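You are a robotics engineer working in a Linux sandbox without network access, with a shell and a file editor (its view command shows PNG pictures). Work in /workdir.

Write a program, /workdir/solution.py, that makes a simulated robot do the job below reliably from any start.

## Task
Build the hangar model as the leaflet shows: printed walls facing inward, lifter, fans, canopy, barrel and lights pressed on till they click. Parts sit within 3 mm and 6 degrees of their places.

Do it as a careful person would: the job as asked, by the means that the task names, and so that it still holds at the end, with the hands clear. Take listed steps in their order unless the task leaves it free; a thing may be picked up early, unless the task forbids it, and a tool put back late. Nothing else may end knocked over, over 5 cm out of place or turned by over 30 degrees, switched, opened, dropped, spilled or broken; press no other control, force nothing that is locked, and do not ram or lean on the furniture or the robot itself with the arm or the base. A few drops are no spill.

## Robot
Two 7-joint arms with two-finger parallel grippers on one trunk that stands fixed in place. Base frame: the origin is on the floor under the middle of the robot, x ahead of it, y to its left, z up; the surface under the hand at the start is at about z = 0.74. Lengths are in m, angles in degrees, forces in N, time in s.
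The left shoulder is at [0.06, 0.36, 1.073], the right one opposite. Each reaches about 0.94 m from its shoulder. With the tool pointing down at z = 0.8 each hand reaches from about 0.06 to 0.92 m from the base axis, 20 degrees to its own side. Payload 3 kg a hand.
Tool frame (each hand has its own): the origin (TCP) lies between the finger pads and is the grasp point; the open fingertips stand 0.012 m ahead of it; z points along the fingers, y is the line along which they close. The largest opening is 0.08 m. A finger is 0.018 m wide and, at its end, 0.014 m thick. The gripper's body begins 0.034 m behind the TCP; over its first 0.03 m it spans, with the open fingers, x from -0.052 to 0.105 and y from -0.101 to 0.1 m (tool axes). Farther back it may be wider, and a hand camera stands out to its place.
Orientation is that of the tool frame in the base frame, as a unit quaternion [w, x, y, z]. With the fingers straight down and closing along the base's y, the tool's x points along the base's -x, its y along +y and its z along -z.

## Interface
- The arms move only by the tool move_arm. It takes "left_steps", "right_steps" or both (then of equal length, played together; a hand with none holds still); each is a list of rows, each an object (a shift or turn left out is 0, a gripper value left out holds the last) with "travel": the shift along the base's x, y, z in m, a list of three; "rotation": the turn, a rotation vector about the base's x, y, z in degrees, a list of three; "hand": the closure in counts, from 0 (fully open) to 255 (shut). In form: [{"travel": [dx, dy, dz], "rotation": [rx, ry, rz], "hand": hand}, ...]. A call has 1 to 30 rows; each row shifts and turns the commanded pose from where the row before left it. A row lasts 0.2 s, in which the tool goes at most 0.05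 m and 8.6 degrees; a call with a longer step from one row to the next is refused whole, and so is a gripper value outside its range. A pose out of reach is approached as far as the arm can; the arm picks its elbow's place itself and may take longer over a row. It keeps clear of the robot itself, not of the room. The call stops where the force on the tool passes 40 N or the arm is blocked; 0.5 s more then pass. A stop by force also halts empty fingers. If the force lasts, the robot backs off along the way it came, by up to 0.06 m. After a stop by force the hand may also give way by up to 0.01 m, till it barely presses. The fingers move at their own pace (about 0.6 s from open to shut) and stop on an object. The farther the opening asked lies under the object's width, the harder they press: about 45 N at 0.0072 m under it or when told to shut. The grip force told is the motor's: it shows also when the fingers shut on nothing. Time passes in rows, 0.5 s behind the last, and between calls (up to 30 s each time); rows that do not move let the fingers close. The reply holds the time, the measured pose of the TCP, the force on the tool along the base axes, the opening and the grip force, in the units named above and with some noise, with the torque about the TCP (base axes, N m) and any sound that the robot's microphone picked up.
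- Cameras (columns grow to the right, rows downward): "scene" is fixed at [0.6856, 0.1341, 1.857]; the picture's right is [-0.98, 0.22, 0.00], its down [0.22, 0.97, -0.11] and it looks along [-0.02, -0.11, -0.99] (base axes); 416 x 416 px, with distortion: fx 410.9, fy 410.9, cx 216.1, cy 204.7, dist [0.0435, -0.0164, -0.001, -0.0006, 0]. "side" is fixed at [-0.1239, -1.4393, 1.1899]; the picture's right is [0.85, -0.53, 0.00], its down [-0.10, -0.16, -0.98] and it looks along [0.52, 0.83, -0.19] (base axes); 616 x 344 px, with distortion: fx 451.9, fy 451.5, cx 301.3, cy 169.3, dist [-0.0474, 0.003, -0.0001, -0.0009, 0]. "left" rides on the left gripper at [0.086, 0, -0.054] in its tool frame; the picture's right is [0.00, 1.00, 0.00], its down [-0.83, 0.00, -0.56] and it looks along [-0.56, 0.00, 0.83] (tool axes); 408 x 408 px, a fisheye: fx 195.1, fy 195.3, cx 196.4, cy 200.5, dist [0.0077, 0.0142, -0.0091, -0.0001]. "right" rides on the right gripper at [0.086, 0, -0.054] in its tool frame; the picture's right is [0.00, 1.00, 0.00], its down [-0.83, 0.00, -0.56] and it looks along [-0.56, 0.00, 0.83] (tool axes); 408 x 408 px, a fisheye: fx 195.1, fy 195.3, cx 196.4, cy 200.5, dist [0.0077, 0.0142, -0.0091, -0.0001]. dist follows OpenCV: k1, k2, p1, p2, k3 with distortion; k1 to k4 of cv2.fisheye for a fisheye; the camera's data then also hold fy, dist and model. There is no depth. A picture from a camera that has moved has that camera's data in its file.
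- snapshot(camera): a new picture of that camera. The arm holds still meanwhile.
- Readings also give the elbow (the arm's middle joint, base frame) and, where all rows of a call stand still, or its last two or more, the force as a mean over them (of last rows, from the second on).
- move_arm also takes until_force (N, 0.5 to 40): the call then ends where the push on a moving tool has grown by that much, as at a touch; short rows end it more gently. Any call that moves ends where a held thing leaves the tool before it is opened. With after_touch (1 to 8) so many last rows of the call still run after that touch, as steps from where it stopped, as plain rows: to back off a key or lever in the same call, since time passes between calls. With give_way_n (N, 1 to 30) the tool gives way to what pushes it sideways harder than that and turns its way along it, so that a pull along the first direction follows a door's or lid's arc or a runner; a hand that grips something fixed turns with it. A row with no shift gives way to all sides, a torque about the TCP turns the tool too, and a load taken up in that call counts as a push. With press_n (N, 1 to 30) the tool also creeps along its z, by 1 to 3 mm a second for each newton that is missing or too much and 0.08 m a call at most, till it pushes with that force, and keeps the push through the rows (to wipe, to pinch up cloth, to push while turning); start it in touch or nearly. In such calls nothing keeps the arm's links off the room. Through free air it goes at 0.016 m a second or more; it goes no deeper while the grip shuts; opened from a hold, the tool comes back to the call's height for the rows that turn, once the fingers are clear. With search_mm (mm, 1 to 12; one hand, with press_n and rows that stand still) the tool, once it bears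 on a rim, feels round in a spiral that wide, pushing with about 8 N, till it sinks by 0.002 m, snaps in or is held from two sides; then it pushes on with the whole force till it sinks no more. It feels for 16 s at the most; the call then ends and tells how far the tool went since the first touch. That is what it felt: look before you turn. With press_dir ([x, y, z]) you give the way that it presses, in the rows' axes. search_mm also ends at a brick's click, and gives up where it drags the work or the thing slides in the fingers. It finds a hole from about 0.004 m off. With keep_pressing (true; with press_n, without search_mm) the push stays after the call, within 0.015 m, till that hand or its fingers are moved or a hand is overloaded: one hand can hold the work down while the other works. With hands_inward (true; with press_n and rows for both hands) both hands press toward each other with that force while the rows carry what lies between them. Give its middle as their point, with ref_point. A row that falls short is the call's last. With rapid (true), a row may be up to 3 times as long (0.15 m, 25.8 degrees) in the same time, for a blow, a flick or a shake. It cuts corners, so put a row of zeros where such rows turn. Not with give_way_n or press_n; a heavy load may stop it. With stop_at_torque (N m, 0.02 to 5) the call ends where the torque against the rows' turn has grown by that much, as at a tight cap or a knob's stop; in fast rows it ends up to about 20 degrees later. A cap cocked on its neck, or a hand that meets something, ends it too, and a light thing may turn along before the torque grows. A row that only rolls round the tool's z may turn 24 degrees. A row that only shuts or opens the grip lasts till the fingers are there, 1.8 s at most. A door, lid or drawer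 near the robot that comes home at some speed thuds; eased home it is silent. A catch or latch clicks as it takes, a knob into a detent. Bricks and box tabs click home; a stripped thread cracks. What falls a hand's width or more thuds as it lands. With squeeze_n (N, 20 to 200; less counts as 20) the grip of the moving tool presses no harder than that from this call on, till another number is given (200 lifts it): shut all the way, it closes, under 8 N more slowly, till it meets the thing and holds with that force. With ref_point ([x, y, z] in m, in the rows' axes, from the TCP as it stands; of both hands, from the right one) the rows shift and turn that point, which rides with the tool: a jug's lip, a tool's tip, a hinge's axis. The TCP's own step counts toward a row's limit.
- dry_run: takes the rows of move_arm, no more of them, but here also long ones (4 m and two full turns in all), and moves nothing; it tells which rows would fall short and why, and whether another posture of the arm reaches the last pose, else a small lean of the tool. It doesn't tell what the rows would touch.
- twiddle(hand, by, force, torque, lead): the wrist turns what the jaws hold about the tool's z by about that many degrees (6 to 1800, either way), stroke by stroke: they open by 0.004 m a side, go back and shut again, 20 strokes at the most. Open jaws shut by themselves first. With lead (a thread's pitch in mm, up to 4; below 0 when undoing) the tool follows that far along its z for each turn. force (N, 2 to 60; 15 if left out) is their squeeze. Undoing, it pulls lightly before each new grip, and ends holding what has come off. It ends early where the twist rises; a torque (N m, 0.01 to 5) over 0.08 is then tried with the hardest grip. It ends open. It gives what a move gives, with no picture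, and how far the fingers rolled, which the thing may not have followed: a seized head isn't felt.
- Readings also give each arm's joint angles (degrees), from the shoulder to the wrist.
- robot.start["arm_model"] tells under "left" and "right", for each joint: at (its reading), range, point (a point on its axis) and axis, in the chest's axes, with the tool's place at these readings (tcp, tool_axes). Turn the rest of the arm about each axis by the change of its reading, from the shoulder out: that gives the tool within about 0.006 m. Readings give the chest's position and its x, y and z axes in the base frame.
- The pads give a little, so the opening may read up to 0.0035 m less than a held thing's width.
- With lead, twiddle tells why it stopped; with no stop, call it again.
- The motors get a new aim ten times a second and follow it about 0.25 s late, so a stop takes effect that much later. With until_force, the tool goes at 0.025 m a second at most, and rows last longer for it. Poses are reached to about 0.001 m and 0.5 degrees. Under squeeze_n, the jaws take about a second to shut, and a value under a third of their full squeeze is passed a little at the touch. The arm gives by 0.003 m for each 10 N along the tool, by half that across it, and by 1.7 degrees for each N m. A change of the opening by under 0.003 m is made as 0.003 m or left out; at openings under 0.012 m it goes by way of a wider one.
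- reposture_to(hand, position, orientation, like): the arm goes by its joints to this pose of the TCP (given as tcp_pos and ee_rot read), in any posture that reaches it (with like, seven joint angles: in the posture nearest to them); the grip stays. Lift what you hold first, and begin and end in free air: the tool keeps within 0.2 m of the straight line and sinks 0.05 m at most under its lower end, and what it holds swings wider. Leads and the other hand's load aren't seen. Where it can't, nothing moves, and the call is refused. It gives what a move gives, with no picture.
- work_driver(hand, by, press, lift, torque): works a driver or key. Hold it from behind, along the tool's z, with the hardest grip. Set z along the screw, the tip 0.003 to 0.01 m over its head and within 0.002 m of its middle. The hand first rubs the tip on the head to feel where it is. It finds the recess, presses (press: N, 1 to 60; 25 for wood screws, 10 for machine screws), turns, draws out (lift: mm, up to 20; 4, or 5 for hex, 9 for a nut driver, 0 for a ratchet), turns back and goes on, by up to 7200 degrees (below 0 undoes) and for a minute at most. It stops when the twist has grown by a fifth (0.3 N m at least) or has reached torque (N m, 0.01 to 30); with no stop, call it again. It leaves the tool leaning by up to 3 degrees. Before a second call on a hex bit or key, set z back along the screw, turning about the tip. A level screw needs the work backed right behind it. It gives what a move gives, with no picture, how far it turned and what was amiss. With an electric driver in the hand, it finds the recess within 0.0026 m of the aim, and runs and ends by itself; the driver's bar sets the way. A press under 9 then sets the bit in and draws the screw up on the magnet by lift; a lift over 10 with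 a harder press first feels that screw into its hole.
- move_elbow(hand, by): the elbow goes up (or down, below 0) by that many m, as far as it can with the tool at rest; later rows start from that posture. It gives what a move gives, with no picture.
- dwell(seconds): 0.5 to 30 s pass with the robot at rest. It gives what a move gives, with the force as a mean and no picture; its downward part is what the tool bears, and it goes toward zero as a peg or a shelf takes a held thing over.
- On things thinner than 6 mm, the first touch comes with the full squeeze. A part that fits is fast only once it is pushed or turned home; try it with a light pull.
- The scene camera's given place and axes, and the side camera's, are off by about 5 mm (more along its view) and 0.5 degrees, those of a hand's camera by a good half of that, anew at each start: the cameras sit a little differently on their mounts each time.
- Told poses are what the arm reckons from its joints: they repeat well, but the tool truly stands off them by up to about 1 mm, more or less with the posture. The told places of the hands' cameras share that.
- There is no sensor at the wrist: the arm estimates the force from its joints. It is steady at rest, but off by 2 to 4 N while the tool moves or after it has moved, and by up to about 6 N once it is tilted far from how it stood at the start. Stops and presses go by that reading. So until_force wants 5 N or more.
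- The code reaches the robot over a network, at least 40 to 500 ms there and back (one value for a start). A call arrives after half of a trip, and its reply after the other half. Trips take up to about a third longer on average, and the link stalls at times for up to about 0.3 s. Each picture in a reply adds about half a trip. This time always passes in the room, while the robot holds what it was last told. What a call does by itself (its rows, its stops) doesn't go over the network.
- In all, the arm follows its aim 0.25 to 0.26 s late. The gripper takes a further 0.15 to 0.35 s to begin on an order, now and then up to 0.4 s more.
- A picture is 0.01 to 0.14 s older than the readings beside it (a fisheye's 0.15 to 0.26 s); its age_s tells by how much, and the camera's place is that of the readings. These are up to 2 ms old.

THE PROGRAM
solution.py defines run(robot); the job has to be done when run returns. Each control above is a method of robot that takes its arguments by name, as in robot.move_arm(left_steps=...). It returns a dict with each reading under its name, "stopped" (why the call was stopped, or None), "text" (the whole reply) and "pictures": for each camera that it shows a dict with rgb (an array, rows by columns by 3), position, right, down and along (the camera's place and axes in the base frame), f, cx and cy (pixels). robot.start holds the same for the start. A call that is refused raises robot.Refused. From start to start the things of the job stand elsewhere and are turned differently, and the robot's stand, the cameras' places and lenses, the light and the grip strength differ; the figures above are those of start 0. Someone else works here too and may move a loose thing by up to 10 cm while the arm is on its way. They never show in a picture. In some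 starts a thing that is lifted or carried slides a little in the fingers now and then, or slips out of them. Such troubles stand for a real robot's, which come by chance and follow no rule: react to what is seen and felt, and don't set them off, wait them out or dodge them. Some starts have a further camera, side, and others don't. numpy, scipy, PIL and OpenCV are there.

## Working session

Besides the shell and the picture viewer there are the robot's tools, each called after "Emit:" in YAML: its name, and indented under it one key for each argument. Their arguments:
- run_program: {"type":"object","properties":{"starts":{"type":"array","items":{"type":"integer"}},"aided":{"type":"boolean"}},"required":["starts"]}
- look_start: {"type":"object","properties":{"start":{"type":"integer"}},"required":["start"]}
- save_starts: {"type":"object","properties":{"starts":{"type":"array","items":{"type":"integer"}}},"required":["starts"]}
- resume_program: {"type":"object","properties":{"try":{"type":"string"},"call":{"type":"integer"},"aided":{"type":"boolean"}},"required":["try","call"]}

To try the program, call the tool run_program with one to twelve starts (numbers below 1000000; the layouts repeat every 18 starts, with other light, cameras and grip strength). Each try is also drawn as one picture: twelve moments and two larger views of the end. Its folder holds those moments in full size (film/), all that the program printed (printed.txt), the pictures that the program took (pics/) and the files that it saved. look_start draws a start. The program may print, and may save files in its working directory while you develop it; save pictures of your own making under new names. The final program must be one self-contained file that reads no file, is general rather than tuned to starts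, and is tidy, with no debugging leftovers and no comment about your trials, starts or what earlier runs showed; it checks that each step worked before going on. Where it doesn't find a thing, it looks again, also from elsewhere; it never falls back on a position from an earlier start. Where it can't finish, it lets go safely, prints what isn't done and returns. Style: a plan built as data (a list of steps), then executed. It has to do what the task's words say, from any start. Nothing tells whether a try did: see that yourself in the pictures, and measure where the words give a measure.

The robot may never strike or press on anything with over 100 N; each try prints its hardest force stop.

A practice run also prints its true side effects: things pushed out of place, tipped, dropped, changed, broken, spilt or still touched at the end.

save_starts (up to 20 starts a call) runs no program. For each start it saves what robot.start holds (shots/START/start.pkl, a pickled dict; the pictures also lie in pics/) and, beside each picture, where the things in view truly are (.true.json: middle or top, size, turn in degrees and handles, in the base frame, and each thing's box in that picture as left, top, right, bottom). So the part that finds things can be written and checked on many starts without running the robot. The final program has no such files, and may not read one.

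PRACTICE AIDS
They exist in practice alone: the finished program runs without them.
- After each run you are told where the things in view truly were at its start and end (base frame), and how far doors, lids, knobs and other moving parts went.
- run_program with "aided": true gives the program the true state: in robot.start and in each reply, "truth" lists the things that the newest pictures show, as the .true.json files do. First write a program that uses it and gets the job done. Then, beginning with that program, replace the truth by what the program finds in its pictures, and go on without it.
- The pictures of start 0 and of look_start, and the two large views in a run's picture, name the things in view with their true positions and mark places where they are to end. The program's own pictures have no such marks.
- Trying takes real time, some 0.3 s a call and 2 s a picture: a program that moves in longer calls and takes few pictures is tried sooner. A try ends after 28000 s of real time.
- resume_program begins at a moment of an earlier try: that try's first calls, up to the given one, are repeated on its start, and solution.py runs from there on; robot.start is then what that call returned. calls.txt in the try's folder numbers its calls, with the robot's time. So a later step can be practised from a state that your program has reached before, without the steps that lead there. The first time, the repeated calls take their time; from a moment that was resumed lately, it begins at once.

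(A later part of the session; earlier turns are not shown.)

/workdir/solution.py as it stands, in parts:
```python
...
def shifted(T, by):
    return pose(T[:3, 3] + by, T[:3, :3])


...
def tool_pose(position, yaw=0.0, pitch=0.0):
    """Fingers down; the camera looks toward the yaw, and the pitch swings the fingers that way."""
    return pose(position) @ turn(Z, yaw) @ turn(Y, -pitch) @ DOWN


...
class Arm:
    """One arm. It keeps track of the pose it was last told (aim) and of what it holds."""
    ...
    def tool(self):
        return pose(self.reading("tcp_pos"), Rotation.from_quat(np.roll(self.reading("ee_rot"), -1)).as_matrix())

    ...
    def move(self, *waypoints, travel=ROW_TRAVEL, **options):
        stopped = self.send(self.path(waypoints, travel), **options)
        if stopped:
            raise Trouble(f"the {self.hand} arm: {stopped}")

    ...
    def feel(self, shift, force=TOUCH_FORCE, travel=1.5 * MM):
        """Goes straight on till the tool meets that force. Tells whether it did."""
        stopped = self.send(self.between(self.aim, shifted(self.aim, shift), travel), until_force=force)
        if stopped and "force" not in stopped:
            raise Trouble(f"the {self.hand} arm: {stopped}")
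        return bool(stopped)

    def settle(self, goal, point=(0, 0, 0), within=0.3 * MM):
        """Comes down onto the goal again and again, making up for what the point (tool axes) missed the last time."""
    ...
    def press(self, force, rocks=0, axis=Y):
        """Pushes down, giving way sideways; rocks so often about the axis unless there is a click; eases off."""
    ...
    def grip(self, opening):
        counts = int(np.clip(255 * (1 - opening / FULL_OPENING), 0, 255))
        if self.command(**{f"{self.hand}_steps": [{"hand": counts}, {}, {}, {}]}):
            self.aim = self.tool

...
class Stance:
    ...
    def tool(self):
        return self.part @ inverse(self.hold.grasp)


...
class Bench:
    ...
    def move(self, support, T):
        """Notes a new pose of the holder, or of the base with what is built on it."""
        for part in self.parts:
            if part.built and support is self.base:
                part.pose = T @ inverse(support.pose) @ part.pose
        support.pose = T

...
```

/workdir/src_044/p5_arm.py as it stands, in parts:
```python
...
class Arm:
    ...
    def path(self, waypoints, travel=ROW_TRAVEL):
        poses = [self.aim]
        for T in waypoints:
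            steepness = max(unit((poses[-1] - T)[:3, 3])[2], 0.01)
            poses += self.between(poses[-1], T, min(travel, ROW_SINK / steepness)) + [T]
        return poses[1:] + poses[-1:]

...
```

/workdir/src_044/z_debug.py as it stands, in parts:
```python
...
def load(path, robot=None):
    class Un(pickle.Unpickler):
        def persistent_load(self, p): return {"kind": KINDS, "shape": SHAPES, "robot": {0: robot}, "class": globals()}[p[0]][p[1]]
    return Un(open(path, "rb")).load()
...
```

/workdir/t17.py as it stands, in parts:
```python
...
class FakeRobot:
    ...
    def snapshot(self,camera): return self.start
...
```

```bash
cd /workdir && cat > t82.py <<'EOF'
import sys, json, glob, os
run, a, b = sys.argv[1], int(sys.argv[2]), int(sys.argv[3])
calls = {int(l.split()[0]): l.split() for l in open(f"runs/{run}/calls.txt")}
pics = {}
for f in glob.glob(f"runs/{run}/pics/*.json"):
    n = os.path.basename(f).split("_")
    if "true" in f: continue
    pics.setdefault(int(n[0]), []).append((n[1][:-5], json.load(open(f))["position"]))
print(len(pics), sorted(pics)[:12])
prev = 0
out = []
for k in range(a, b):
    if k not in calls: break
    t = float(calls[k][1]); name = calls[k][3]
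    out.append(f"{k}:{name[:4]}{t-float(calls.get(k-1,[0,0])[1]):.0f}" + (str(pics[k]) if k in pics else ""))
print(" ".join(out))
EOF
python3 t82.py 045_start161 150 345 | cut -c1-6000
```

```text
182 [0, 1, 2, 6, 8, 11, 13, 16, 18, 21, 23, 26]
150:move4[('right', [0.5865, -0.2745, 0.8122])] 151:move1 152:snap0 153:move2 154:move2[('right', [0.585, -0.2737, 0.7725])] 155:move5 156:snap0 157:move3 158:snap0[('right', [0.374, -0.1053, 0.8851])] 159:move3 160:move2 161:move2 162:move2 163:move2 164:move2 165:move2 166:move2 167:snap0 168:move5[('right', [0.3835, -0.1876, 0.8698])] 169:repo1 170:move2[('right', [0.2961, -0.0798, 0.8696])] 171:move6 172:snap0[('right', [0.378, -0.103, 0.8702])] 173:move3 174:snap0 175:move2 176:snap0 177:dry_1 178:dry_0 179:move2 180:move4[('left', [0.3385, -0.0203, 0.856])] 181:snap0 182:move4 183:move1[('left', [0.3399, -0.0192, 0.8163])] 184:snap0 185:move2 186:move2 187:move4[('left', [0.6817, 0.147, 0.8727])] 188:move1 189:snap0[('left', [0.6813, 0.149, 0.8588])] 190:move4 191:snap0 192:move4 193:move3 194:move2 195:move3 196:move2 197:move2 198:move2 199:move2[('left', [0.6817, 0.1485, 0.888])] 200:move2 201:snap0 202:move2 203:move4 204:repo1 205:move3[('right', [0.5484, -0.2849, 0.9009])] 206:move6 207:snap0[('right', [0.5078, -0.1525, 0.9007])] 208:move4 209:snap0[('right', [0.5753, -0.2055, 0.9013])] 210:move3 211:snap0 212:dry_1 213:dry_0 214:move2[('right', [0.577, -0.2982, 0.8638])] 215:move3 216:snap0 217:move4 218:move1[('right', [0.5773, -0.2979, 0.8246])] 219:snap0 220:move2 221:move2 222:move6 223:snap0[('right', [0.6399, -0.112, 0.8698])] 224:move3 225:snap0[('right', [0.6381, -0.1128, 0.8572])] 226:move3 227:move2 228:move4 229:move2 230:move2 231:snap0 232:move7 233:repo2 234:move2 235:move6 236:snap0[('right', [0.6377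, -0.1122, 0.8891])] 237:move4 238:snap0 239:move3 240:snap0 241:dry_1 242:dry_0 243:move2[('right', [0.5257, -0.13, 0.8657])] 244:move3 245:snap0[('right', [0.4488, -0.0152, 0.866])] 246:move4 247:move1[('right', [0.5278, -0.0455, 0.8708])] 248:snap0 249:move2 250:move2 251:move3 252:snap0[('right', [0.4592, -0.0933, 0.8631])] 253:move3 254:snap0 255:move3[('right', [0.458, -0.0935, 0.823])] 256:move2 257:move2 258:move2 259:move2 260:move2[('right', [0.7656, -0.0005, 0.8737])] 261:move2 262:move2[('right', [0.7658, -0.0005, 0.86])] 263:snap0 264:move5 265:repo1 266:move2 267:move6 268:snap0[('right', [0.7662, -0.0009, 0.8918])] 269:move3 270:snap0 271:move3 272:snap0 273:dry_3 274:dry_0[('right', [0.5533, -0.2288, 0.8656])] 275:move2 276:move5[('right', [0.4999, -0.1008, 0.8656])] 277:snap0 278:move4[('right', [0.5724, -0.1458, 0.8656])] 279:move1 280:snap0 281:move2 282:move2 283:move7[('right', [0.4978, -0.1833, 0.86])] 284:move1 285:snap0 286:move4[('right', [0.497, -0.1822, 0.8197])] 287:move2 288:move2 289:move4 290:repo1 291:move2[('right', [0.5147, -0.0245, 0.8708])] 292:move6 293:snap0[('right', [0.515, -0.0242, 0.8571])] 294:move3 295:snap0 296:move3 297:snap0 298:dry_2 299:dry_0 300:move2 301:move3 302:snap0[('right', [0.5128, -0.0244, 0.8881])] 303:move4 304:move1 305:snap0 306:move2 307:move2 308:move4[('right', [0.6206, -0.4558, 0.8623])] 309:snap0 310:move3[('right', [0.6357, -0.3605, 0.8629])] 311:snap0 312:move3[('right', [0.6982, -0.4178, 0.8625])] 313:move2 314:move2 315:move2 316:move2 317:move3[('right', [0.6621, -0.5117, 0.8187])] 318:move2 319:move3 320:move2 321:move2[('right', [0.6608, -0.5116, 0.779])] 322:move2 323:snap0 324:move5 325:repo1 326:move3[('right', [0.5834, -0.2204, 0.8871])] 327:move6 328:snap0 329:move3 330:snap0 331:move3 332:snap0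 333:dry_2 334:dry_0 335:move2[('right', [0.555, -0.3048, 0.8731])] 336:move2 337:snap0[('right', [0.5214, -0.1709, 0.8733])] 338:move4 339:move1[('right', [0.5852, -0.2265, 0.873])] 340:snap0 341:move2 342:move2 343:move4 344:snap0[('right', [0.529, -0.2885, 0.8642])]
```

```bash
cd /workdir && cp solution.py final_045.py && md5sum solution.py && sed -n 305,328p runs/045_start161/calls.txt | tr '\n' ';' && sed -n '/^class Arm/,/^class /p' src/p5_arm.py | sed -n 1,175p
```

```text
b29527258d5461edc4e8cbe3257cef38  solution.py
305 670.5 s snapshot;306 672.6 s move_arm;307 674.4 s move_arm;308 678.0 s move_arm;309 678.1 s snapshot;310 681.3 s move_arm;311 681.4 s snapshot;312 684.3 s move_arm;313 686.7 s move_arm;314 689.1 s move_arm;315 691.5 s move_arm;316 693.9 s move_arm;317 696.5 s move_arm;318 698.3 s move_arm;319 701.7 s move_arm;320 703.5 s move_arm;321 705.3 s move_arm;322 707.3 s move_arm;323 707.4 s snapshot;324 712.0 s move_arm;325 713.1 s reposture_to;326 716.0 s move_arm;327 721.7 s move_arm;328 721.8 s snapshot;class Arm:
    """One arm. It keeps track of the pose it was last told (aim) and of what it holds."""

    def __init__(self, robot, hand):
        self.robot, self.hand, self.side = robot, hand, SIDE[hand]
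        self.reply = robot.start
        self.aim = self.tool
        chest = pose(robot.start["chest position"], np.transpose(robot.start["chest axes"]))
        self.chain = Chain(robot.start["arm_model"][hand], chest)
        self.shoulder = self.chain.points[0]
        self.home = tool_pose(self.shoulder + (0.46, 0, 0.06))
        self.home_angles = self.chain.follow(self.chain.first, self.between(self.aim, self.home))
        self.mount = inverse(self.tool) @ told_camera_pose(robot.snapshot(camera=hand)["pictures"][hand])
        self.grey = 100.0
        self.load = self.grasp = self.first_grasp = self.source = None
        self.clicks = 0

    def reading(self, name):
        return np.array(self.reply[f"{self.hand}_{name}"])

    @property
    def tool(self):
        return pose(self.reading("tcp_pos"), Rotation.from_quat(np.roll(self.reading("ee_rot"), -1)).as_matrix())

    @property
    def opening(self):
        return float(self.reading("opening"))

    def wrist(self, tools):
        """The way from the shoulder to the wrist joint."""
        z = tools[..., :3, 2]
        flange = tools[..., :3, 3] - TOOL_LENGTH * z - self.shoulder
        return flange - WRIST_OFFSET * unit(flange - z * (flange * z).sum(-1, keepdims=True))

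    def joint_points(self, tool):
        return self.shoulder + self.wrist(tool) + JOINT_POINTS

    def posture(self, tools):
        """The wrist's distance from the shoulder, the tool's lean, and its yaw with the arm's own heading."""
        x, z, wrist = tools[..., :3, 0], tools[..., :3, 2], self.wrist(tools)
        ahead = heading(wrist.T)
        yaw = heading(((z - Z) * -x[..., 2:] / (1 - z[..., 2:] + 1e-9) - x).T)
        middle = ahead - 45 * self.side
        lean = np.degrees(np.arccos(np.clip(-z[..., 2], -1, 1)))
        return np.linalg.norm(wrist, axis=-1), lean, middle + wrapped(yaw - middle), ahead

    def strain(self, tools):
        """A cost for standing at each tool pose; infinite out of reach and near the other arm's home."""
        stretch, lean, yaw, ahead = self.posture(tools)
        twist = np.abs(yaw - ahead + 45 * self.side)
        cost = 0.5 + np.abs(stretch - 0.5) + np.maximum(np.abs(stretch - 0.51) - 0.15, 0) / 0.04
        cost += lean / 40 + np.abs(yaw - ahead) / 400
        ends = tools[:, :2, 3], tools[:, :2, 3] - TOOL_LENGTH * tools[:, :2, 2]
        apart = np.linalg.norm(ends - self.home[:2, 3] * (1, -1), axis=-1).min(0) > HANDS_APART
        within = (stretch < WRIST_REACH) & (stretch > 0.24) & (twist < 152 - lean / 2) & (lean < MOST_LEAN)
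        return np.where(within & apart, cost, np.inf)

    def between(self, A, B, travel=ROW_TRAVEL, swing=ROW_TURN):
        """Poses from A to B that turn the way the wrist can go."""
        a, b = (np.r_[T[:3, 3], swing_onto(-Z, T[:3, 2]), self.posture(T)[2]] for T in (A, B))
        angle = np.degrees(np.linalg.norm(b[3:6] - a[3:6])) + abs(b[6] - a[6])
        n = int(np.ceil(max(np.linalg.norm(b[:3] - a[:3]) / travel, angle / swing, 1)))
        return [pose(c[:3], cv2.Rodrigues(c[3:6])[0]) @ turn(Z, c[6]) @ DOWN for c in np.linspace(a, b, n + 1)[1:]]

    def at_ease(self, tool):
        """Whether the arm gets from its home down to this pose with room to spare."""
        wrist = self.wrist(tool)
        if tool[2, 2] < -0.99 and wrist[0] > 0.4:
            return (self.shoulder + wrist)[1] < self.chain.fence - 0.015
        above = raised(tool, TABLE_Z + 0.13)
        poses = self.between(self.home, above, 0.08, 20) + [above] + self.between(above, tool, 0.08)
        return self.chain.follow(self.home_angles, poses, 3) is not None

    def path(self, waypoints, travel=ROW_TRAVEL):
        poses = [self.aim]
        for T in waypoints:
            steepness = max(unit((poses[-1] - T)[:3, 3])[2], 0.01)
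            poses += self.between(poses[-1], T, min(travel, ROW_SINK / steepness)) + [T]
        return poses[1:] + poses[-1:]

    def can_follow(self, waypoints):
        return self.chain.follow(self.reading("joint angles"), self.path(waypoints)) is not None

    def rows(self, poses):
        return {f"{self.hand}_steps": [{"travel": (B[:3, 3] - A[:3, 3]).tolist(),
                                        "rotation": np.degrees(rotation_vector(B[:3, :3] @ A[:3, :3].T)).tolist()}
                                       for A, B in zip([self.aim] + poses, poses)]}

    def can_reach(self, *waypoints):
        poses = [self.aim]
        for T in waypoints:
            poses += self.between(poses[-1], T, 0.3, 45)
        try:
            return "fall short" not in self.robot.dry_run(**self.rows(poses[1:]))["text"]
        except self.robot.Refused:
            return False

    def command(self, control="move_arm", **arguments):
        try:
            self.reply = getattr(self.robot, control)(**arguments)
        except self.robot.Refused as refusal:
            raise Trouble(f"the {self.hand} arm refuses: {refusal}") from refusal
        self.clicks += any(word in str(self.reply.get("heard")) for word in ("snap", "click"))
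        return self.reply["stopped"]

    def send(self, poses, **options):
        """Plays the poses. Tells why the arm stopped on the way, if it did."""
        for k in range(0, len(poses), MAX_ROWS):
            part, start = poses[k:k + MAX_ROWS], self.aim
            stopped, self.aim = self.command(**self.rows(part), **options), part[-1]
            distance, angle = gap(self.aim, self.tool)
            if stopped and "row's line" in stopped:
                way = unit(part[-1][:3, 3] - start[:3, 3])
                self.aim = shifted(start, way * (way @ (self.tool - start)[:3, 3]))
            elif stopped or distance > 0.015 or angle > 5:
                stopped, self.aim = stopped or "it fell short", self.tool
            if gap(self.aim, self.tool)[0] > 4 * MM:
                self.aim = pose(self.tool[:3, 3], self.aim[:3, :3])
            if stopped:
                return stopped
        return None

    def move(self, *waypoints, travel=ROW_TRAVEL, **options):
        stopped = self.send(self.path(waypoints, travel), **options)
        if stopped:
            raise Trouble(f"the {self.hand} arm: {stopped}")

    def straighten(self):
        """At home, undoes the drift that the posture and the aim have gathered."""
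        stopped = self.command("reposture_to", hand=self.hand, position=self.home[:3, 3].tolist(),
                               orientation=[0, 0, 1, 0], like=self.home_angles.tolist())
        self.aim = self.tool if stopped else self.home

    def ease(self, *waypoints):
        """A slow move close to things, which ends at a touch."""
        self.move(*waypoints, travel=3 * MM, until_force=TOUCH_FORCE + 3)

    def feel(self, shift, force=TOUCH_FORCE, travel=1.5 * MM):
        """Goes straight on till the tool meets that force. Tells whether it did."""
        stopped = self.send(self.between(self.aim, shifted(self.aim, shift), travel), until_force=force)
        if stopped and "force" not in stopped:
            raise Trouble(f"the {self.hand} arm: {stopped}")
        return bool(stopped)

    def settle(self, goal, point=(0, 0, 0), within=0.3 * MM):
        """Comes down onto the goal again and again, making up for what the point (tool axes) missed the last time."""
        for gain in (1, 0.9, 0.6, 0.6, 0.5, 0.5, 0.5):
            roll = np.degrees(twist_between(self.tool, goal)[5])
            miss = apply(goal, point) - apply(self.tool @ turn(Z, roll), point)
            if np.linalg.norm(miss[:2]) < within and abs(roll) < within / MM and miss[2] > -MM:
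                return
            aim = shifted(self.aim @ turn(Z, gain * roll), gain * miss)
            self.ease(shifted(aim, Z * 7 * MM), aim)
            within *= 1.08

    def press(self, force, rocks=0, axis=Y):
        """Pushes down, giving way sideways; rocks so often about the axis unless there is a click; eases off."""
        def push(newtons, angles=6 * (0,)):
            poses = [swung(self.aim, axis * np.radians(angle), self.aim[:3, 3]) for angle in angles]
            self.send(poses, press_n=newtons, press_dir=[0, 0, -1], give_way_n=2)

        push(force)
        for _ in range(rocks):
            if not self.clicks:
                push(force, (1, 2, 3, 3, 2, 1, 0, -1, -2, -3, -3, -2, -1, 0))
        push(3)
        self.aim = self.tool

    def grip(self, opening):
        counts = int(np.clip(255 * (1 - opening / FULL_OPENING), 0, 255))
        if self.command(**{f"{self.hand}_steps": [{"hand": counts}, {}, {}, {}]}):
            self.aim = self.tool

    def look(self):
        picture = self.robot.snapshot(camera=self.hand)["pictures"][self.hand]
```

```bash
cd /workdir && cat src/p*.py > solution.py && cat >> solution.py <<'EOF'


def run(robot):
    arm = Arm(robot, "right")
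    def show(tag):
        r = robot.snapshot(camera="right")
        print(tag, [(t["name"], t.get("middle"), {k: v for k, v in t.items() if "tilt" in k or "lean" in k}) for t in r.get("truth", []) if any(w in t["name"] for w in ("fan", "hull", "base"))])
        return r
    arm.grip(0)
    arm.move(tool_pose((0.598, 0.0, 0.9), 20))
    r = show("before")
    print([t for t in r["truth"] if "hull" in t["name"]])
    goal = tool_pose((0.598, 0.0, 0.815), 20)
    arm.move(goal, travel=0.01)
    arm.settle(goal)
    print("touch", arm.feel(-Z * 0.03), arm.tool[:3, 3])
    arm.clicks = 0
    arm.press(30, 2)
    print("clicks", arm.clicks, arm.tool[:3, 3])
    arm.move(shifted(arm.aim, Z * 0.09), travel=0.01)
    show("after")
EOF
python3 -c "import ast;ast.parse(open('solution.py').read())"
```

```text
(no output)
```

Emit:
resume_program:
  try: "045_start161"
  call: 325
  aided: true

```text
start 161: the program ran to its end; ended at 757 s after 19 calls; force stops 0; side effects: none; picture: runs/046_start161/film.png
truly, at the start (base frame, m): grooved pillar middle [0.59, 0.407, 0.785], turned -115.0 degrees; grooved pillar middle [0.641, 0.388, 0.785], turned -101.0 degrees; grooved pillar middle [0.619, 0.164, 0.785], turned -150.0 degrees; grooved pillar middle [0.803, 0.288, 0.785], turned -20.0 degrees; door wall panel middle [0.646, 0.285, 0.79], turned -90.0 degrees; pipe wall panel middle [0.698, 0.285, 0.79], turned -90.0 degrees; window wall panel middle [0.75, 0.285, 0.79], turned -90.0 degrees; corner rail middle [0.735, -0.265, 0.755], turned -90.0 degrees; warning light middle [0.638, -0.358, 0.76], turned 146.0 degrees; warning light middle [0.587, -0.356, 0.76], turned -146.0 degrees; lifter hull middle [0.578, -0.202, 0.763],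 turned -90.0 degrees; cockpit canopy middle [0.702, -0.417, 0.75], turned -22.0 degrees; fuel barrel middle [0.564, -0.423, 0.751], turned -115.0 degrees; lift fan middle [0.575, -0.142, 0.756], turned 82.0 degrees; lift fan middle [0.53, -0.043, 0.756], turned 153.0 degrees; slotted wall holder middle [0.698, 0.285, 0.76], turned -90.0 degrees
truly, at the end (base frame, m): grooved pillar middle [0.59, 0.407, 0.785], turned -115.0 degrees; grooved pillar middle [0.641, 0.388, 0.785], turned -101.0 degrees; grooved pillar middle [0.619, 0.164, 0.785], turned -150.0 degrees; grooved pillar middle [0.803, 0.288, 0.785], turned -20.0 degrees; door wall panel middle [0.646, 0.285, 0.79], turned -90.0 degrees; pipe wall panel middle [0.698, 0.285, 0.79], turned -90.0 degrees; window wall panel middle [0.75, 0.285, 0.79], turned -90.0 degrees; corner rail middle [0.735, -0.265, 0.755], turned -90.0 degrees; warning light middle [0.638, -0.358, 0.76], turned 147.0 degrees; warning light middle [0.587, -0.356, 0.76], turned -146.0 degrees; lifter hull middle [0.639, -0.017, 0.779], turned -90.0 degrees; cockpit canopy middle [0.639, -0.022, 0.793], turned -90.0 degrees; fuel barrel middle [0.683, 0.06, 0.781], turned -147.0 degrees; lift fan middle [0.598, 0.0, 0.778], turned 69.0 degrees; lift fan middle [0.68, 0.0, 0.778], turned -63.0 degrees; hangar base middle [0.663, 0.01, 0.802], turned -90.0 degrees
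before [('lifter hull', None, {'tilt': 0}), ('lift fan', None, {'tilt': 1}), ('lift fan', None, {'tilt': 0}), ('hangar base', None, {'tilt': 0})]
[{'name': 'lifter hull', 'centre': [0.639, -0.017, 0.779], 'size': [0.071, 0.104, 0.026], 'yaw': -90.0, 'tilt': 0, 'foot_top_z': [0.766, 0.792]}]
touch True [5.986e-01 6.000e-04 7.962e-01]
clicks 0 [ 5.975e-01 -5.000e-04  7.960e-01]
after [('lifter hull', None, {'tilt': 0}), ('lift fan', None, {'tilt': 0}), ('lift fan', None, {'tilt': 0}), ('hangar base', None, {'tilt': 0})]
```

```bash
cd /workdir && cp final_045.py solution.py && cat > t83.py <<'EOF'
import sys, json, glob, os, cv2, numpy as np
run, a, b, step = sys.argv[1], int(sys.argv[2]), int(sys.argv[3]), int(sys.argv[4])
fs = sorted((f for f in glob.glob(f"runs/{run}/pics/*.png") if "scene" not in f and "side" not in f), key=lambda f: int(os.path.basename(f).split("_")[0]))
print(len(fs))
print(" ".join("%s%s(%.2f,%.2f,%.2f)" % (os.path.basename(f).split("_")[0], os.path.basename(f).split("_")[1][0], *json.load(open(f[:-3] + "json"))["position"]) for f in fs[a:b]))
ims = []
for f in fs[a:b:step]:
    im = cv2.resize(cv2.imread(f), (230, 230), interpolation=cv2.INTER_AREA)
    cv2.putText(im, os.path.basename(f)[:-4], (2, 14), 0, 0.45, (0, 255, 255), 1); ims.append(im)
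while len(ims) % 6: ims.append(np.zeros_like(ims[0]))
cv2.imwrite("v/a.png", np.vstack([np.hstack(ims[k:k + 6]) for k in range(0, len(ims), 6)]))
EOF
python3 t83.py 045_start163 24 200 6
```

```text
292
060r(0.73,-0.48,0.99) 063r(0.57,-0.48,0.99) 065r(0.42,-0.46,0.99) 072r(0.54,-0.54,0.85) 075r(0.58,-0.42,0.85) 077r(0.61,-0.50,0.85) 084l(0.32,-0.04,1.00) 086l(0.32,0.20,1.00) 088l(0.49,0.37,1.00) 091l(0.66,0.37,1.00) 093l(0.78,0.21,1.00) 095l(0.63,0.18,1.00) 098l(0.61,0.02,1.00) 104r(0.33,-0.14,0.98) 106r(0.32,-0.38,0.99) 108r(0.50,-0.56,0.99) 111r(0.66,-0.55,0.99) 113r(0.79,-0.39,0.99) 115r(0.64,-0.36,0.99) 117r(0.62,-0.19,0.98) 124r(0.65,-0.51,0.87) 126r(0.67,-0.37,0.87) 129r(0.71,-0.44,0.87) 134r(0.62,-0.44,0.86) 138r(0.62,-0.44,0.83) 142r(0.68,-0.13,0.87) 145r(0.68,-0.13,0.86) 155r(0.68,-0.13,0.89) 161r(0.52,-0.38,0.89) 163r(0.51,-0.24,0.89) 165r(0.56,-0.30,0.89) 170r(0.49,-0.33,0.86) 174r(0.49,-0.33,0.82) 178r(0.73,-0.45,0.84) 188r(0.62,-0.46,0.89) 190r(0.63,-0.32,0.89) 192r(0.68,-0.40,0.89) 197r(0.61,-0.32,0.86) 201r(0.61,-0.32,0.82) 206r(0.61,-0.32,0.84) 214r(0.59,-0.09,0.98) 217r(0.62,-0.46,0.91) 219r(0.63,-0.32,0.91) 221r(0.68,-0.40,0.91) 225r(0.63,-0.42,0.89) 227r(0.63,-0.28,0.89) 229r(0.68,-0.35,0.89) 234r(0.59,-0.09,0.98) 239l(0.41,0.03,1.00) 241l(0.56,0.08,1.00) 244l(0.72,0.10,1.00) 246l(0.72,0.30,1.00) 248l(0.56,0.30,1.00) 250l(0.41,0.27,1.00) 255r(0.42,-0.21,0.99) 257r(0.57,-0.26,0.99) 260r(0.73,-0.28,0.99) 262r(0.73,-0.48,0.99) 264r(0.57,-0.48,0.99) 266r(0.41,-0.45,0.99) 269r(0.65,-0.47,0.89) 272r(0.66,-0.33,0.89) 274r(0.71,-0.40,0.89) 279r(0.66,-0.31,0.86) 282r(0.66,-0.31,0.82) 289r(0.64,-0.21,0.87) 291r(0.64,-0.21,0.86) 303r(0.64,-0.21,0.89) 309r(0.54,-0.54,0.85) 311r(0.58,-0.43,0.85) 313r(0.61,-0.51,0.85) 318r(0.59,-0.09,0.98) 321r(0.64,-0.55,0.85) 323r(0.68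,-0.43,0.85) 325r(0.71,-0.51,0.85) 340r(0.58,-0.56,0.85) 343r(0.62,-0.44,0.85) 345r(0.65,-0.52,0.85) 350r(0.63,-0.44,0.85) 353r(0.62,-0.44,0.81) 358r(0.77,-0.10,0.87) 361r(0.77,-0.10,0.86) 372r(0.77,-0.10,0.89) 378l(0.32,-0.03,1.00) 380l(0.32,0.21,1.00) 382l(0.49,0.37,1.00) 384l(0.66,0.37,1.00) 386l(0.78,0.21,1.00) 388l(0.63,0.19,1.00) 390l(0.61,0.01,1.00) 395r(0.33,-0.14,0.99) 397r(0.33,-0.38,0.99) 400r(0.50,-0.55,0.99) 402r(0.66,-0.55,0.99) 404r(0.79,-0.39,0.99) 406r(0.64,-0.36,0.99) 408r(0.62,-0.19,0.99) 412r(0.59,-0.09,0.98) 417l(0.41,0.03,1.00) 420l(0.56,0.08,1.00) 422l(0.72,0.10,1.00) 424l(0.72,0.30,1.00) 426l(0.56,0.30,1.00) 428l(0.41,0.27,1.00) 433r(0.42,-0.21,0.99) 435r(0.57,-0.26,0.99) 437r(0.73,-0.28,0.99) 439r(0.73,-0.48,0.99) 441r(0.56,-0.48,0.99) 443r(0.42,-0.46,0.99) 449l(0.76,0.13,0.88) 451l(0.78,0.25,0.86) 453l(0.77,0.21,0.86) 457r(0.59,-0.09,0.98) 462l(0.32,-0.04,1.00) 464l(0.32,0.20,1.00) 467l(0.49,0.37,1.00) 469l(0.66,0.37,1.00) 471l(0.78,0.21,1.00) 473l(0.63,0.18,1.00) 475l(0.61,0.01,1.00) 480r(0.33,-0.14,0.99) 482r(0.33,-0.38,0.99) 484r(0.50,-0.55,0.99) 486r(0.66,-0.55,0.98) 488r(0.79,-0.39,0.99) 490r(0.64,-0.36,0.98) 492r(0.62,-0.19,0.99) 497r(0.59,-0.09,0.98) 502l(0.41,0.03,1.00) 504l(0.56,0.08,1.00) 506l(0.72,0.10,1.00) 508l(0.72,0.30,1.00) 510l(0.56,0.30,1.00) 512l(0.41,0.27,1.00) 517r(0.42,-0.21,0.99) 519r(0.57,-0.26,0.99) 522r(0.73,-0.28,0.99) 524r(0.73,-0.48,0.99) 526r(0.56,-0.48,0.98) 528r(0.41,-0.45,0.99) 531r(0.54,-0.54,0.85) 533r(0.58,-0.43,0.85) 535r(0.61,-0.51,0.85) 538r(0.54,-0.54,0.85) 540r(0.58,-0.43,0.85) 542r(0.61,-0.51,0.85) 557r(0.58,-0.55,0.85) 559r(0.63,-0.46,0.85) 561r(0.66,-0.54,0.85) 564r(0.55,-0.50,0.85) 566r(0.61,-0.55,0.85) 568r(0.63,-0.52,0.85) 574r(0.55,-0.49,0.86) 577r(0.55,-0.49,0.82) 581r(0.52,-0.43,0.85) 589r(0.53,-0.44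,0.86) 591r(0.64,-0.36,0.86) 593r(0.61,-0.44,0.86) 598r(0.58,-0.43,0.91) 602r(0.58,-0.43,0.87) 607r(0.54,-0.51,0.79) 615r(0.56,-0.50,0.86) 617r(0.58,-0.36,0.86) 619r(0.61,-0.44,0.86) 624r(0.53,-0.40,0.86) 627r(0.53,-0.40,0.82) 631r(0.51,-0.12,0.87) 634r(0.52,-0.12,0.86) 640r(0.52,-0.12,0.89) 645r(0.62,-0.32,0.86) 647r(0.59,-0.18,0.89) 649r(0.66,-0.24,0.93) 654r(0.64,-0.32,0.86) 657r(0.64,-0.32,0.82) 661r(0.73,-0.12,0.88)
```

View /workdir/v/a.png

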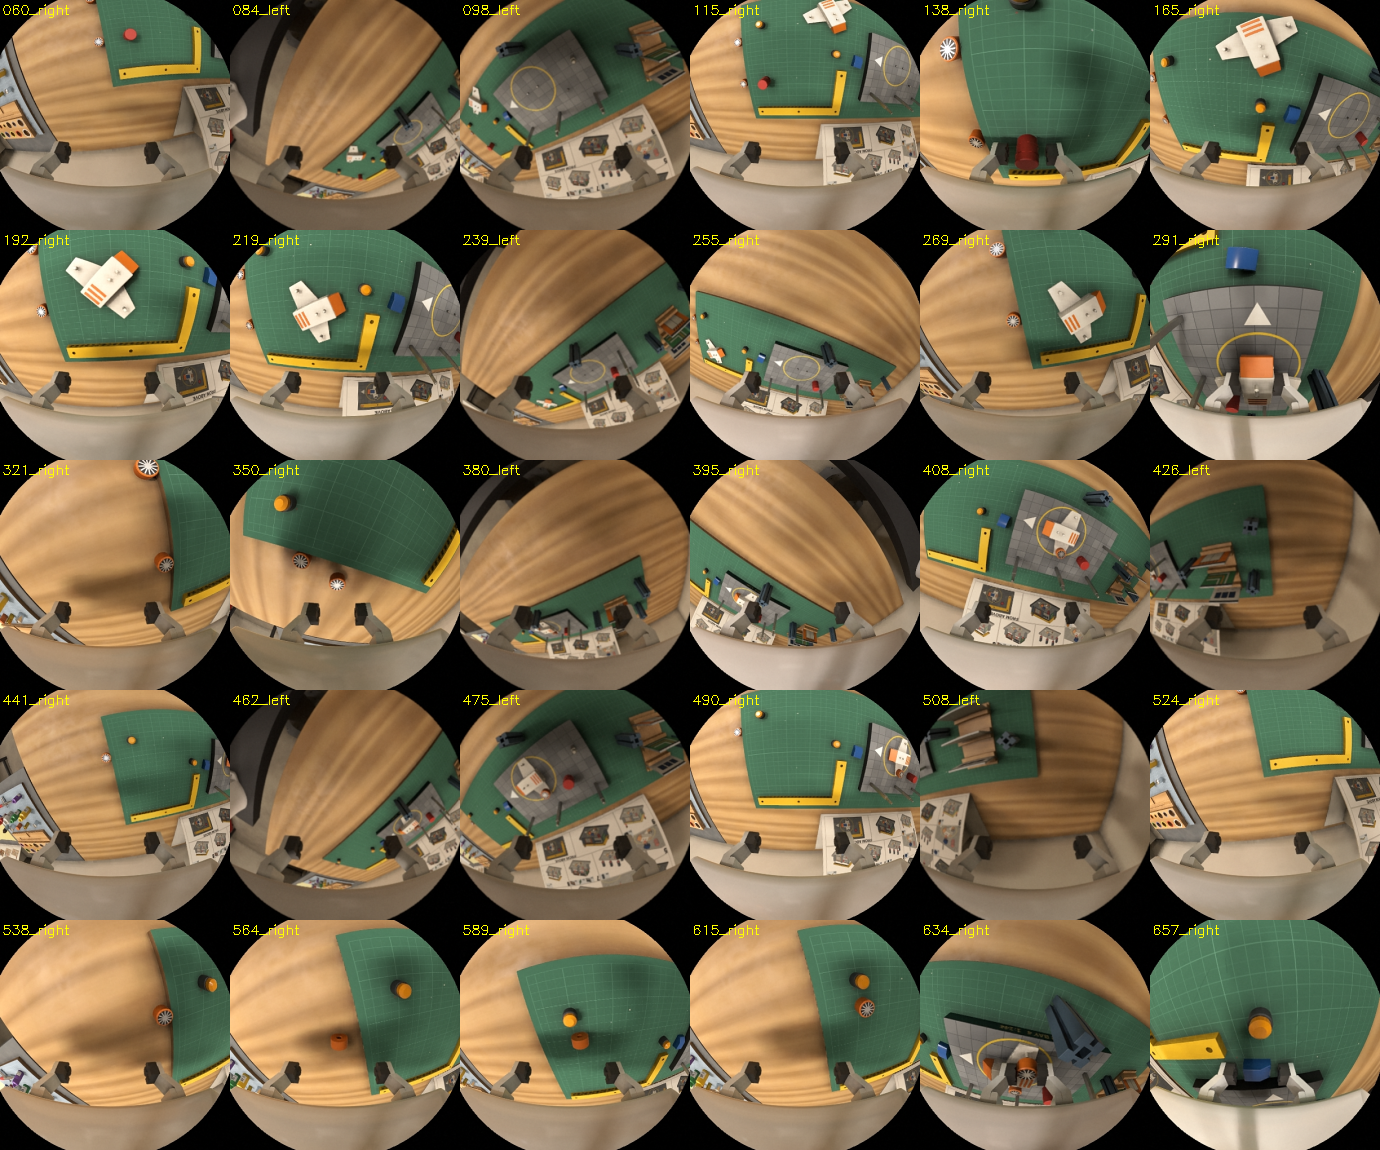

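```bash
cd /workdir && python3 - <<'EOF'
import cv2, numpy as np
ims=[]
for n in (72,75,77,309,311,313,531,533,535,197,201,206):
    im=cv2.imread(f"runs/045_start163/pics/{n:03d}_right.png")
    c=cv2.resize(im[90:290,100:300],(340,340),interpolation=cv2.INTER_CUBIC) if n not in (197,201,206) else cv2.resize(im,(340,340))
    cv2.putText(c,str(n),(2,14),0,0.5,(0,255,255),1); ims.append(c)
cv2.imwrite("v/a.png",np.vstack([np.hstack(ims[k:k+3]) for k in range(0,12,3)]))
EOF
cat src/p7_bench.py
```

```text
# ---------------------------------------------------------------- what is where

KIT = [RAIL, HULL] + 4 * [PILLAR] + [BARREL, CANOPY] + 2 * [LIGHT] + 2 * [FAN]
WALL_SHARE, PART_SHARE, HOLDER_SHARE, HELD_SHARE = 0.5, 0.33, 0.28, 0.15
TOLERANCE = 3 * MM, 6


def nearest(views, point, count):
    showing = [view for view in views if view.framed(view.project(point), 15)]
    return sorted(showing, key=lambda view: np.linalg.norm(view.pose[:3, 3] - point))[:count]


class Bench:
    """The things on the table, as last seen."""

    def __init__(self, base):
        self.base, self.middle = Thing(BASE, base), base[:3, 3].copy()
        self.mat = self.leaflet = self.holder = None
        self.parts = []

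    def things(self, *but):
        return [t for t in [self.mat, self.base, self.leaflet, self.holder] + self.parts if t and t not in but]

    @property
    def floor(self):
        return Floor([slab for slab in (self.mat, self.base) if slab])

    @property
    def table(self):
        x, y = self.middle[:2]
        return ground_grid((x - TABLE_IN_FRONT, x + TABLE_BEHIND), (y - TABLE_HALF_WIDTH, y + TABLE_HALF_WIDTH),
                           TABLE_Z, 4 * MM)

    def on_table(self, T):
        x, y = T[:2, 3] - self.middle[:2]
        return bool(0.02 - TABLE_IN_FRONT < x < TABLE_BEHIND - 0.02 and abs(y) < TABLE_HALF_WIDTH - 0.02)

    def relief(self, *but):
        return Relief(self.middle, self.things(*but))

    def covers(self, *but):
        edge = [(MAT.shape, shifted(self.mat.pose, -Z * 2.5 * MM))] if self.mat else []
        return [t.cover for t in self.things(self.mat, self.base, *but)] + [(POST_SHAPE, self.base.pose)] + edge

    def witnesses(self, views, *but):
        return [Witness(view, self.covers(*but)) for view in views]

    def move(self, support, T):
        """Notes a new pose of the holder, or of the base with what is built on it."""
        for part in self.parts:
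            if part.built and support is self.base:
                part.pose = T @ inverse(support.pose) @ part.pose
        support.pose = T

    def measure(self, support, views, *but):
        """Measures the base or the holder anew. Tells whether it shows."""
        covers = [part.cover for part in self.parts if part not in but]
        height, least = (PLATE_Z, BASE_SHARE) if support is self.base else (self.mat.pose[2, 3], HOLDER_SHARE)
        T, share = fit_edges([view.behind(covers) for view in views], support.kind.shape, support.pose,
                             level_at(height, 1 * MM, 0.002), (6, 4, 3, 2, 1.5))
        if share > least:
            self.move(support, T)
        return share > least

    @property
    def slots(self):
        return [self.holder.pose @ pose(np.array([0, y, 6]) * MM) for y in SLOTS]

    def free_slots(self, wall):
        """The wall's poses in the slots that no other wall takes up, facing either way."""
        others = [other.centre for other in self.parts if other is not wall and other.kind in WALLS]
        poses = [slot @ HOLDER.symmetries for slot in self.slots
                 if all(np.linalg.norm(apply(slot, wall.kind.shape.centre) - other) > 0.03 for other in others)]
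        return np.reshape(poses, (-1, 4, 4))

    def loose(self, kind):
        return [part for part in self.parts if part.kind is kind and not part.built]

    def missing(self):
        have = [thing.kind for thing in self.things()]
        return list((Counter([MAT, LEAFLET, HOLDER, *WALLS] + KIT) - Counter(have)).elements())

    def find_missing(self, views):
        """Notes what the views show for sure. Gives hunches for the rest, the likeliest first."""
        hunches = []
        self.mat = self.mat or self.find_mat(views)
        self.leaflet = self.leaflet or self.find_leaflet(views)
        if self.mat and not self.holder:
            self.holder = self.find_holder(views)
            self.parts += self.walls_in_holder(views) if self.holder else []
        for kinds in ([RAIL], [HULL], [PILLAR], [BARREL, CANOPY, LIGHT, FAN]):
            wanted = Counter(kind for kind in self.missing() if kind in kinds)
            witnesses = self.witnesses(views) if wanted else []
            found = [(seen, kind) for kind, count in wanted.items()
                     for seen in sightings(kind, witnesses, self.floor, self.table, count) if self.on_table(seen.pose)]
            for best, kind in sorted(found, key=lambda option: -option[0].quality):
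                part = Thing(kind, best.pose)
                if best.convincing and self.lacks(part):
                    self.parts.append(part)
                hunches += [(best.paint + best.edges, part)] * int(best.paint > 0.03)
        hunches += [hunch for kind in self.missing() if kind in WALLS for hunch in self.wall_hunches(kind, views)]
        return [part for _, part in sorted(hunches, key=lambda hunch: -hunch[0])]

    def wall_hunches(self, kind, views):
        """A wall that isn't in the holder may lie where its paints show."""
        if not self.holder:
            return []
        witnesses, rng = self.witnesses(views), np.random.default_rng(1)
        poses = [T for up in (Y, -Y) for T in guesses(kind, up, witnesses, self.floor, self.table, 10, rng)]
        hunches = []
        for share, T in sorted(((paint_share(witnesses, kind.shape, T), T) for T in poses), key=lambda pair: -pair[0]):
            wall = Thing(kind, T)
            if self.on_table(T) and all(np.linalg.norm(wall.centre - other.centre) > 0.08 for _, other in hunches):
                hunches.append((share, wall))
        return hunches

    def lacks(self, part):
        return part.kind in self.missing() and not any(map(part.overlaps, self.parts))

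    def find_mat(self, views):
        green = ground_evidence(self.witnesses(views), "green", self.table + Z * 0.01)
        centre = self.table.reshape(-1, 3)[cv2.blur(green, (200, 75), borderType=cv2.BORDER_CONSTANT).argmax()]
        guess = pose(centre + Z * 0.01) @ turn(Z, -90)
        T, share = fit_edges(views, MAT.shape, guess, level_at(guess[2, 3], 1e-5, 1e-5), (6, 4, 3, 2))
        return Thing(MAT, T) if share > 0.25 else None

    def find_leaflet(self, views):
        """Finds the line where the paper meets the table."""
        witnesses = self.witnesses(views)
        bare = np.maximum(*(ground_evidence(witnesses, paint, self.table) for paint in ("wood", "green")))
        paper = cv2.blur(-bare, (106, 3), borderType=cv2.BORDER_CONSTANT)
        rise = np.where(self.table[..., 0] > self.middle[0] + 0.1, 1.5 * paper - np.roll(paper, 3, 0), -9)
        foot = self.table.reshape(-1, 3)[rise.argmax()] - X * 6 * MM
        return Thing(LEAFLET, pose(foot) @ turn(Z, -90))

    def find_holder(self, views):
        """Finds the wooden oblong that shows against the mat."""
        grid, witnesses, options = self.table + Z * 0.02, self.witnesses(views, self.holder), []
        wood = ground_evidence(witnesses, "wood", grid) * (self.floor.height(grid) > TABLE_Z)
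        for yaw in range(0, 180, 6):
            local = np.abs(apply(turn(Z, -yaw), ground_grid((-0.1, 0.101), (-0.1, 0.101), 0, 4 * MM)))
            outside = np.maximum(local[..., 0] - 0.04, local[..., 1] - 0.07)
            match = cv2.filter2D(wood, -1, np.float32(2 * (outside < 0) - 1 * (outside < 0.012)))
            options.append((match.max(), pose(grid.reshape(-1, 3)[match.argmax()] - Z * 0.01) @ turn(Z, yaw)))
        guess = max(options, key=lambda option: option[0])[1]
        near = nearest(views, guess[:3, 3], 4)
        T, share = max((fit_edges(near, shape, guess @ pose(Y * y * MM), resting(shape, guess))
                        for shape in (FULL_HOLDER, HOLDER.shape) for y in range(-9, 10, 3)), key=lambda fit: fit[1])
        return Thing(HOLDER, T) if share > PART_SHARE else None

    def follow_holder(self, views):
        """Finds the holder anew, which a fallen wall may have pushed, and with it the walls that stand in it."""
        seen = self.find_holder(views)
        if seen:
            T = min(seen.pose @ HOLDER.symmetries, key=lambda S: gap(S, self.holder.pose)[1])
            for wall in self.parts:
                if wall.kind in WALLS and any(gap(wall.pose, slot)[0] < 0.02 for slot in self.slots):
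                    wall.pose = T @ inverse(self.holder.pose) @ wall.pose
            self.holder.pose = T

    def walls_in_holder(self, views):
        """Tells by the prints which wall stands in which slot, and which way it faces."""
        slots, choices = self.slots, []
        kinds = [kind for kind in self.missing() if kind in WALLS]
        for slot in slots:
            others = [(DOOR_WALL.shape, T) for T in slots if T is not slot] + [self.holder.cover]
            near, ways = [view.behind(others) for view in views], slot @ HOLDER.symmetries
            scores = {kind: np.array([print_score(near, kind.shape, T) for T in ways]) for kind in kinds}
            choices.append({kind: (score.max(), ways[score.argmax()]) for kind, score in scores.items()})
        best = max(itertools.permutations(choices), key=lambda order: sum(c[k][0] for c, k in zip(order, kinds)))
        return [Thing(kind, choice[kind][1]) for choice, kind in zip(best, kinds) if choice[kind][0] > 0]

    def fallen_poses(self, part, views):
        """Rough poses for a part that may have fallen behind other things, or on top of them."""
        for witnesses in (self.witnesses(views, part), [Witness(view, [self.leaflet.cover]) for view in views]):
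            yield from tumbled(part.kind, witnesses, self.floor, part.centre)

    def follow(self, part, views):
        """Finds a part anew near where it was. Tells whether it did."""
        if part.kind in WALLS:
            return self.follow_wall(part, views)
        witnesses = self.witnesses(views, part)
        found = [sighting_near(part.kind, witnesses, self.floor, part.centre)]
        if found[0].quality < PLAIN:
            found += sightings(part.kind, witnesses, self.floor, square_round(part.centre, 0.16))
        if part.kind in (RAIL, HULL, PILLAR) and max(seen.edges for seen in found) < 0.5:
            found += leaning_sightings(part.kind, witnesses, self.fallen_poses(part, views))
        merits = [(seen.quality + 0.3 * (seen is found[0])) * seen.convincing * self.on_table(seen.pose)
                  for seen in found]
        if any(merits):
            part.pose = found[np.argmax(merits)].pose
        return any(merits)

    def follow_wall(self, wall, views):
        """Finds a wall about as it stood, or else in a slot, or fallen."""
        witnesses = self.witnesses(views, wall)
        fits = list(standing_fits(wall.kind, witnesses, wall.pose @ quarter_turns(wall.kind.shape)[::2]))
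        if not wall.upright or self.likeliest(wall, views, fits).edges < 0.6:
            fits += fallen_fits(wall.kind, witnesses, self.floor, self.fallen_poses(wall, views))
            if np.linalg.norm(wall.centre - self.holder.centre) < 0.12 and self.measure(self.holder, views, wall):
                fits += standing_fits(wall.kind, witnesses, self.free_slots(wall))
        best = self.likeliest(wall, views, fits)
        if best.sound:
            wall.pose = best.pose
        return best.sound

    def likeliest(self, wall, views, fits):
        """Of the fits in which the wall is in sight and rests on something, the one that the views bear out best."""
        shape, relief, others = wall.kind.shape, self.relief(wall), self.things(self.mat, self.base, wall)
        clear, found = [view.behind(self.covers(wall)) for view in views], [(0, NO_SIGHTING)]
        for T, share in sorted(fits, key=lambda fit: -fit[1])[:40]:
            skin, lifted = apply(T, shape.skin), Thing(wall.kind, shifted(T, Z * 2 * MM))
            rests = (skin[:, 2] - self.floor.height(skin)).min() > -3 * MM and relief.clearance(skin, 1.5) < 3 * MM
            in_sight = self.on_table(T) and sum(len(view.colours(skin)) for view in clear) > len(skin)
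            if share > WALL_SHARE and rests and in_sight and not any(map(lifted.overlaps, others)):
                seen = Sighting(T, self.sighting(wall, T, views).paint, share)
                found.append((seen.quality + np.tanh(print_score(clear, shape, T) / 150), seen))
        return max(found, key=lambda pair: pair[0])[1]

    def in_sight(self, part, view):
        return view.behind(self.covers(part)).uncovered(apply(part.pose, part.kind.shape.skin)).mean() > 0.4

    def review(self, views, but):
        """Follows the other loose parts that ought to show in the views and don't."""
        for part in self.parts:
            near = [view for view in nearest(views, part.centre, 3)
                    if np.linalg.norm(view.pose[:3, 3] - part.centre) < 0.25 and self.in_sight(part, view)]
            if part is not but and not part.built and len(near) > 1 and not self.shows(part, part.pose, near):
                self.follow(part, views)

    def forget(self, part):
        """Drops a part from the record, so that it is searched for; with a wall, the holder and all in it."""
        lost = [part]
        if part.kind in WALLS:
            self.holder, lost = None, [wall for kind in WALLS for wall in self.loose(kind)]
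        self.parts = [other for other in self.parts if other not in lost]

    def sighting(self, part, T, views):
        shape, spread = part.kind.shape, np.repeat([0.2 * MM, 0.003], 3)
        covers, witnesses = self.covers(part), []
        seen, share = fit_edges([view.behind(covers) for view in views], shape, T,
                                lambda S: twist_between(T, S) / spread)
        for view in views:
            facing = (shape.patch * (apply(inverse(T), view.pose[:3, 3]) - shape.skin)).sum(1) > 0
            front = apply(T, shape.skin[facing])
            witnesses.append(Witness(view, [cover for cover in covers if view.hidden(front, *cover).mean() > 0.2]))
        return Sighting(seen, paint_share(witnesses, shape, seen), share)

    def twist(self, part, view):
        """How far (degrees) a fitted part stands turned about its upright axis."""
        shape, views, prior = part.kind.shape, [view.behind(self.covers(part))], resting(part.kind.shape, part.pose, 3)
        fits = [fit_edges(views, shape, part.pose @ turn(Z, angle), prior) for angle in (0, -5, 5)]
        return gap(max(fits, key=lambda fit: fit[1])[0], part.pose)[1]

    def shows(self, part, T, views):
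        """Whether the views bear out that the part has this pose."""
        seen = self.sighting(part, T, views)
        return seen.sound and np.less(gap(seen.pose, T), TOLERANCE).all()
```

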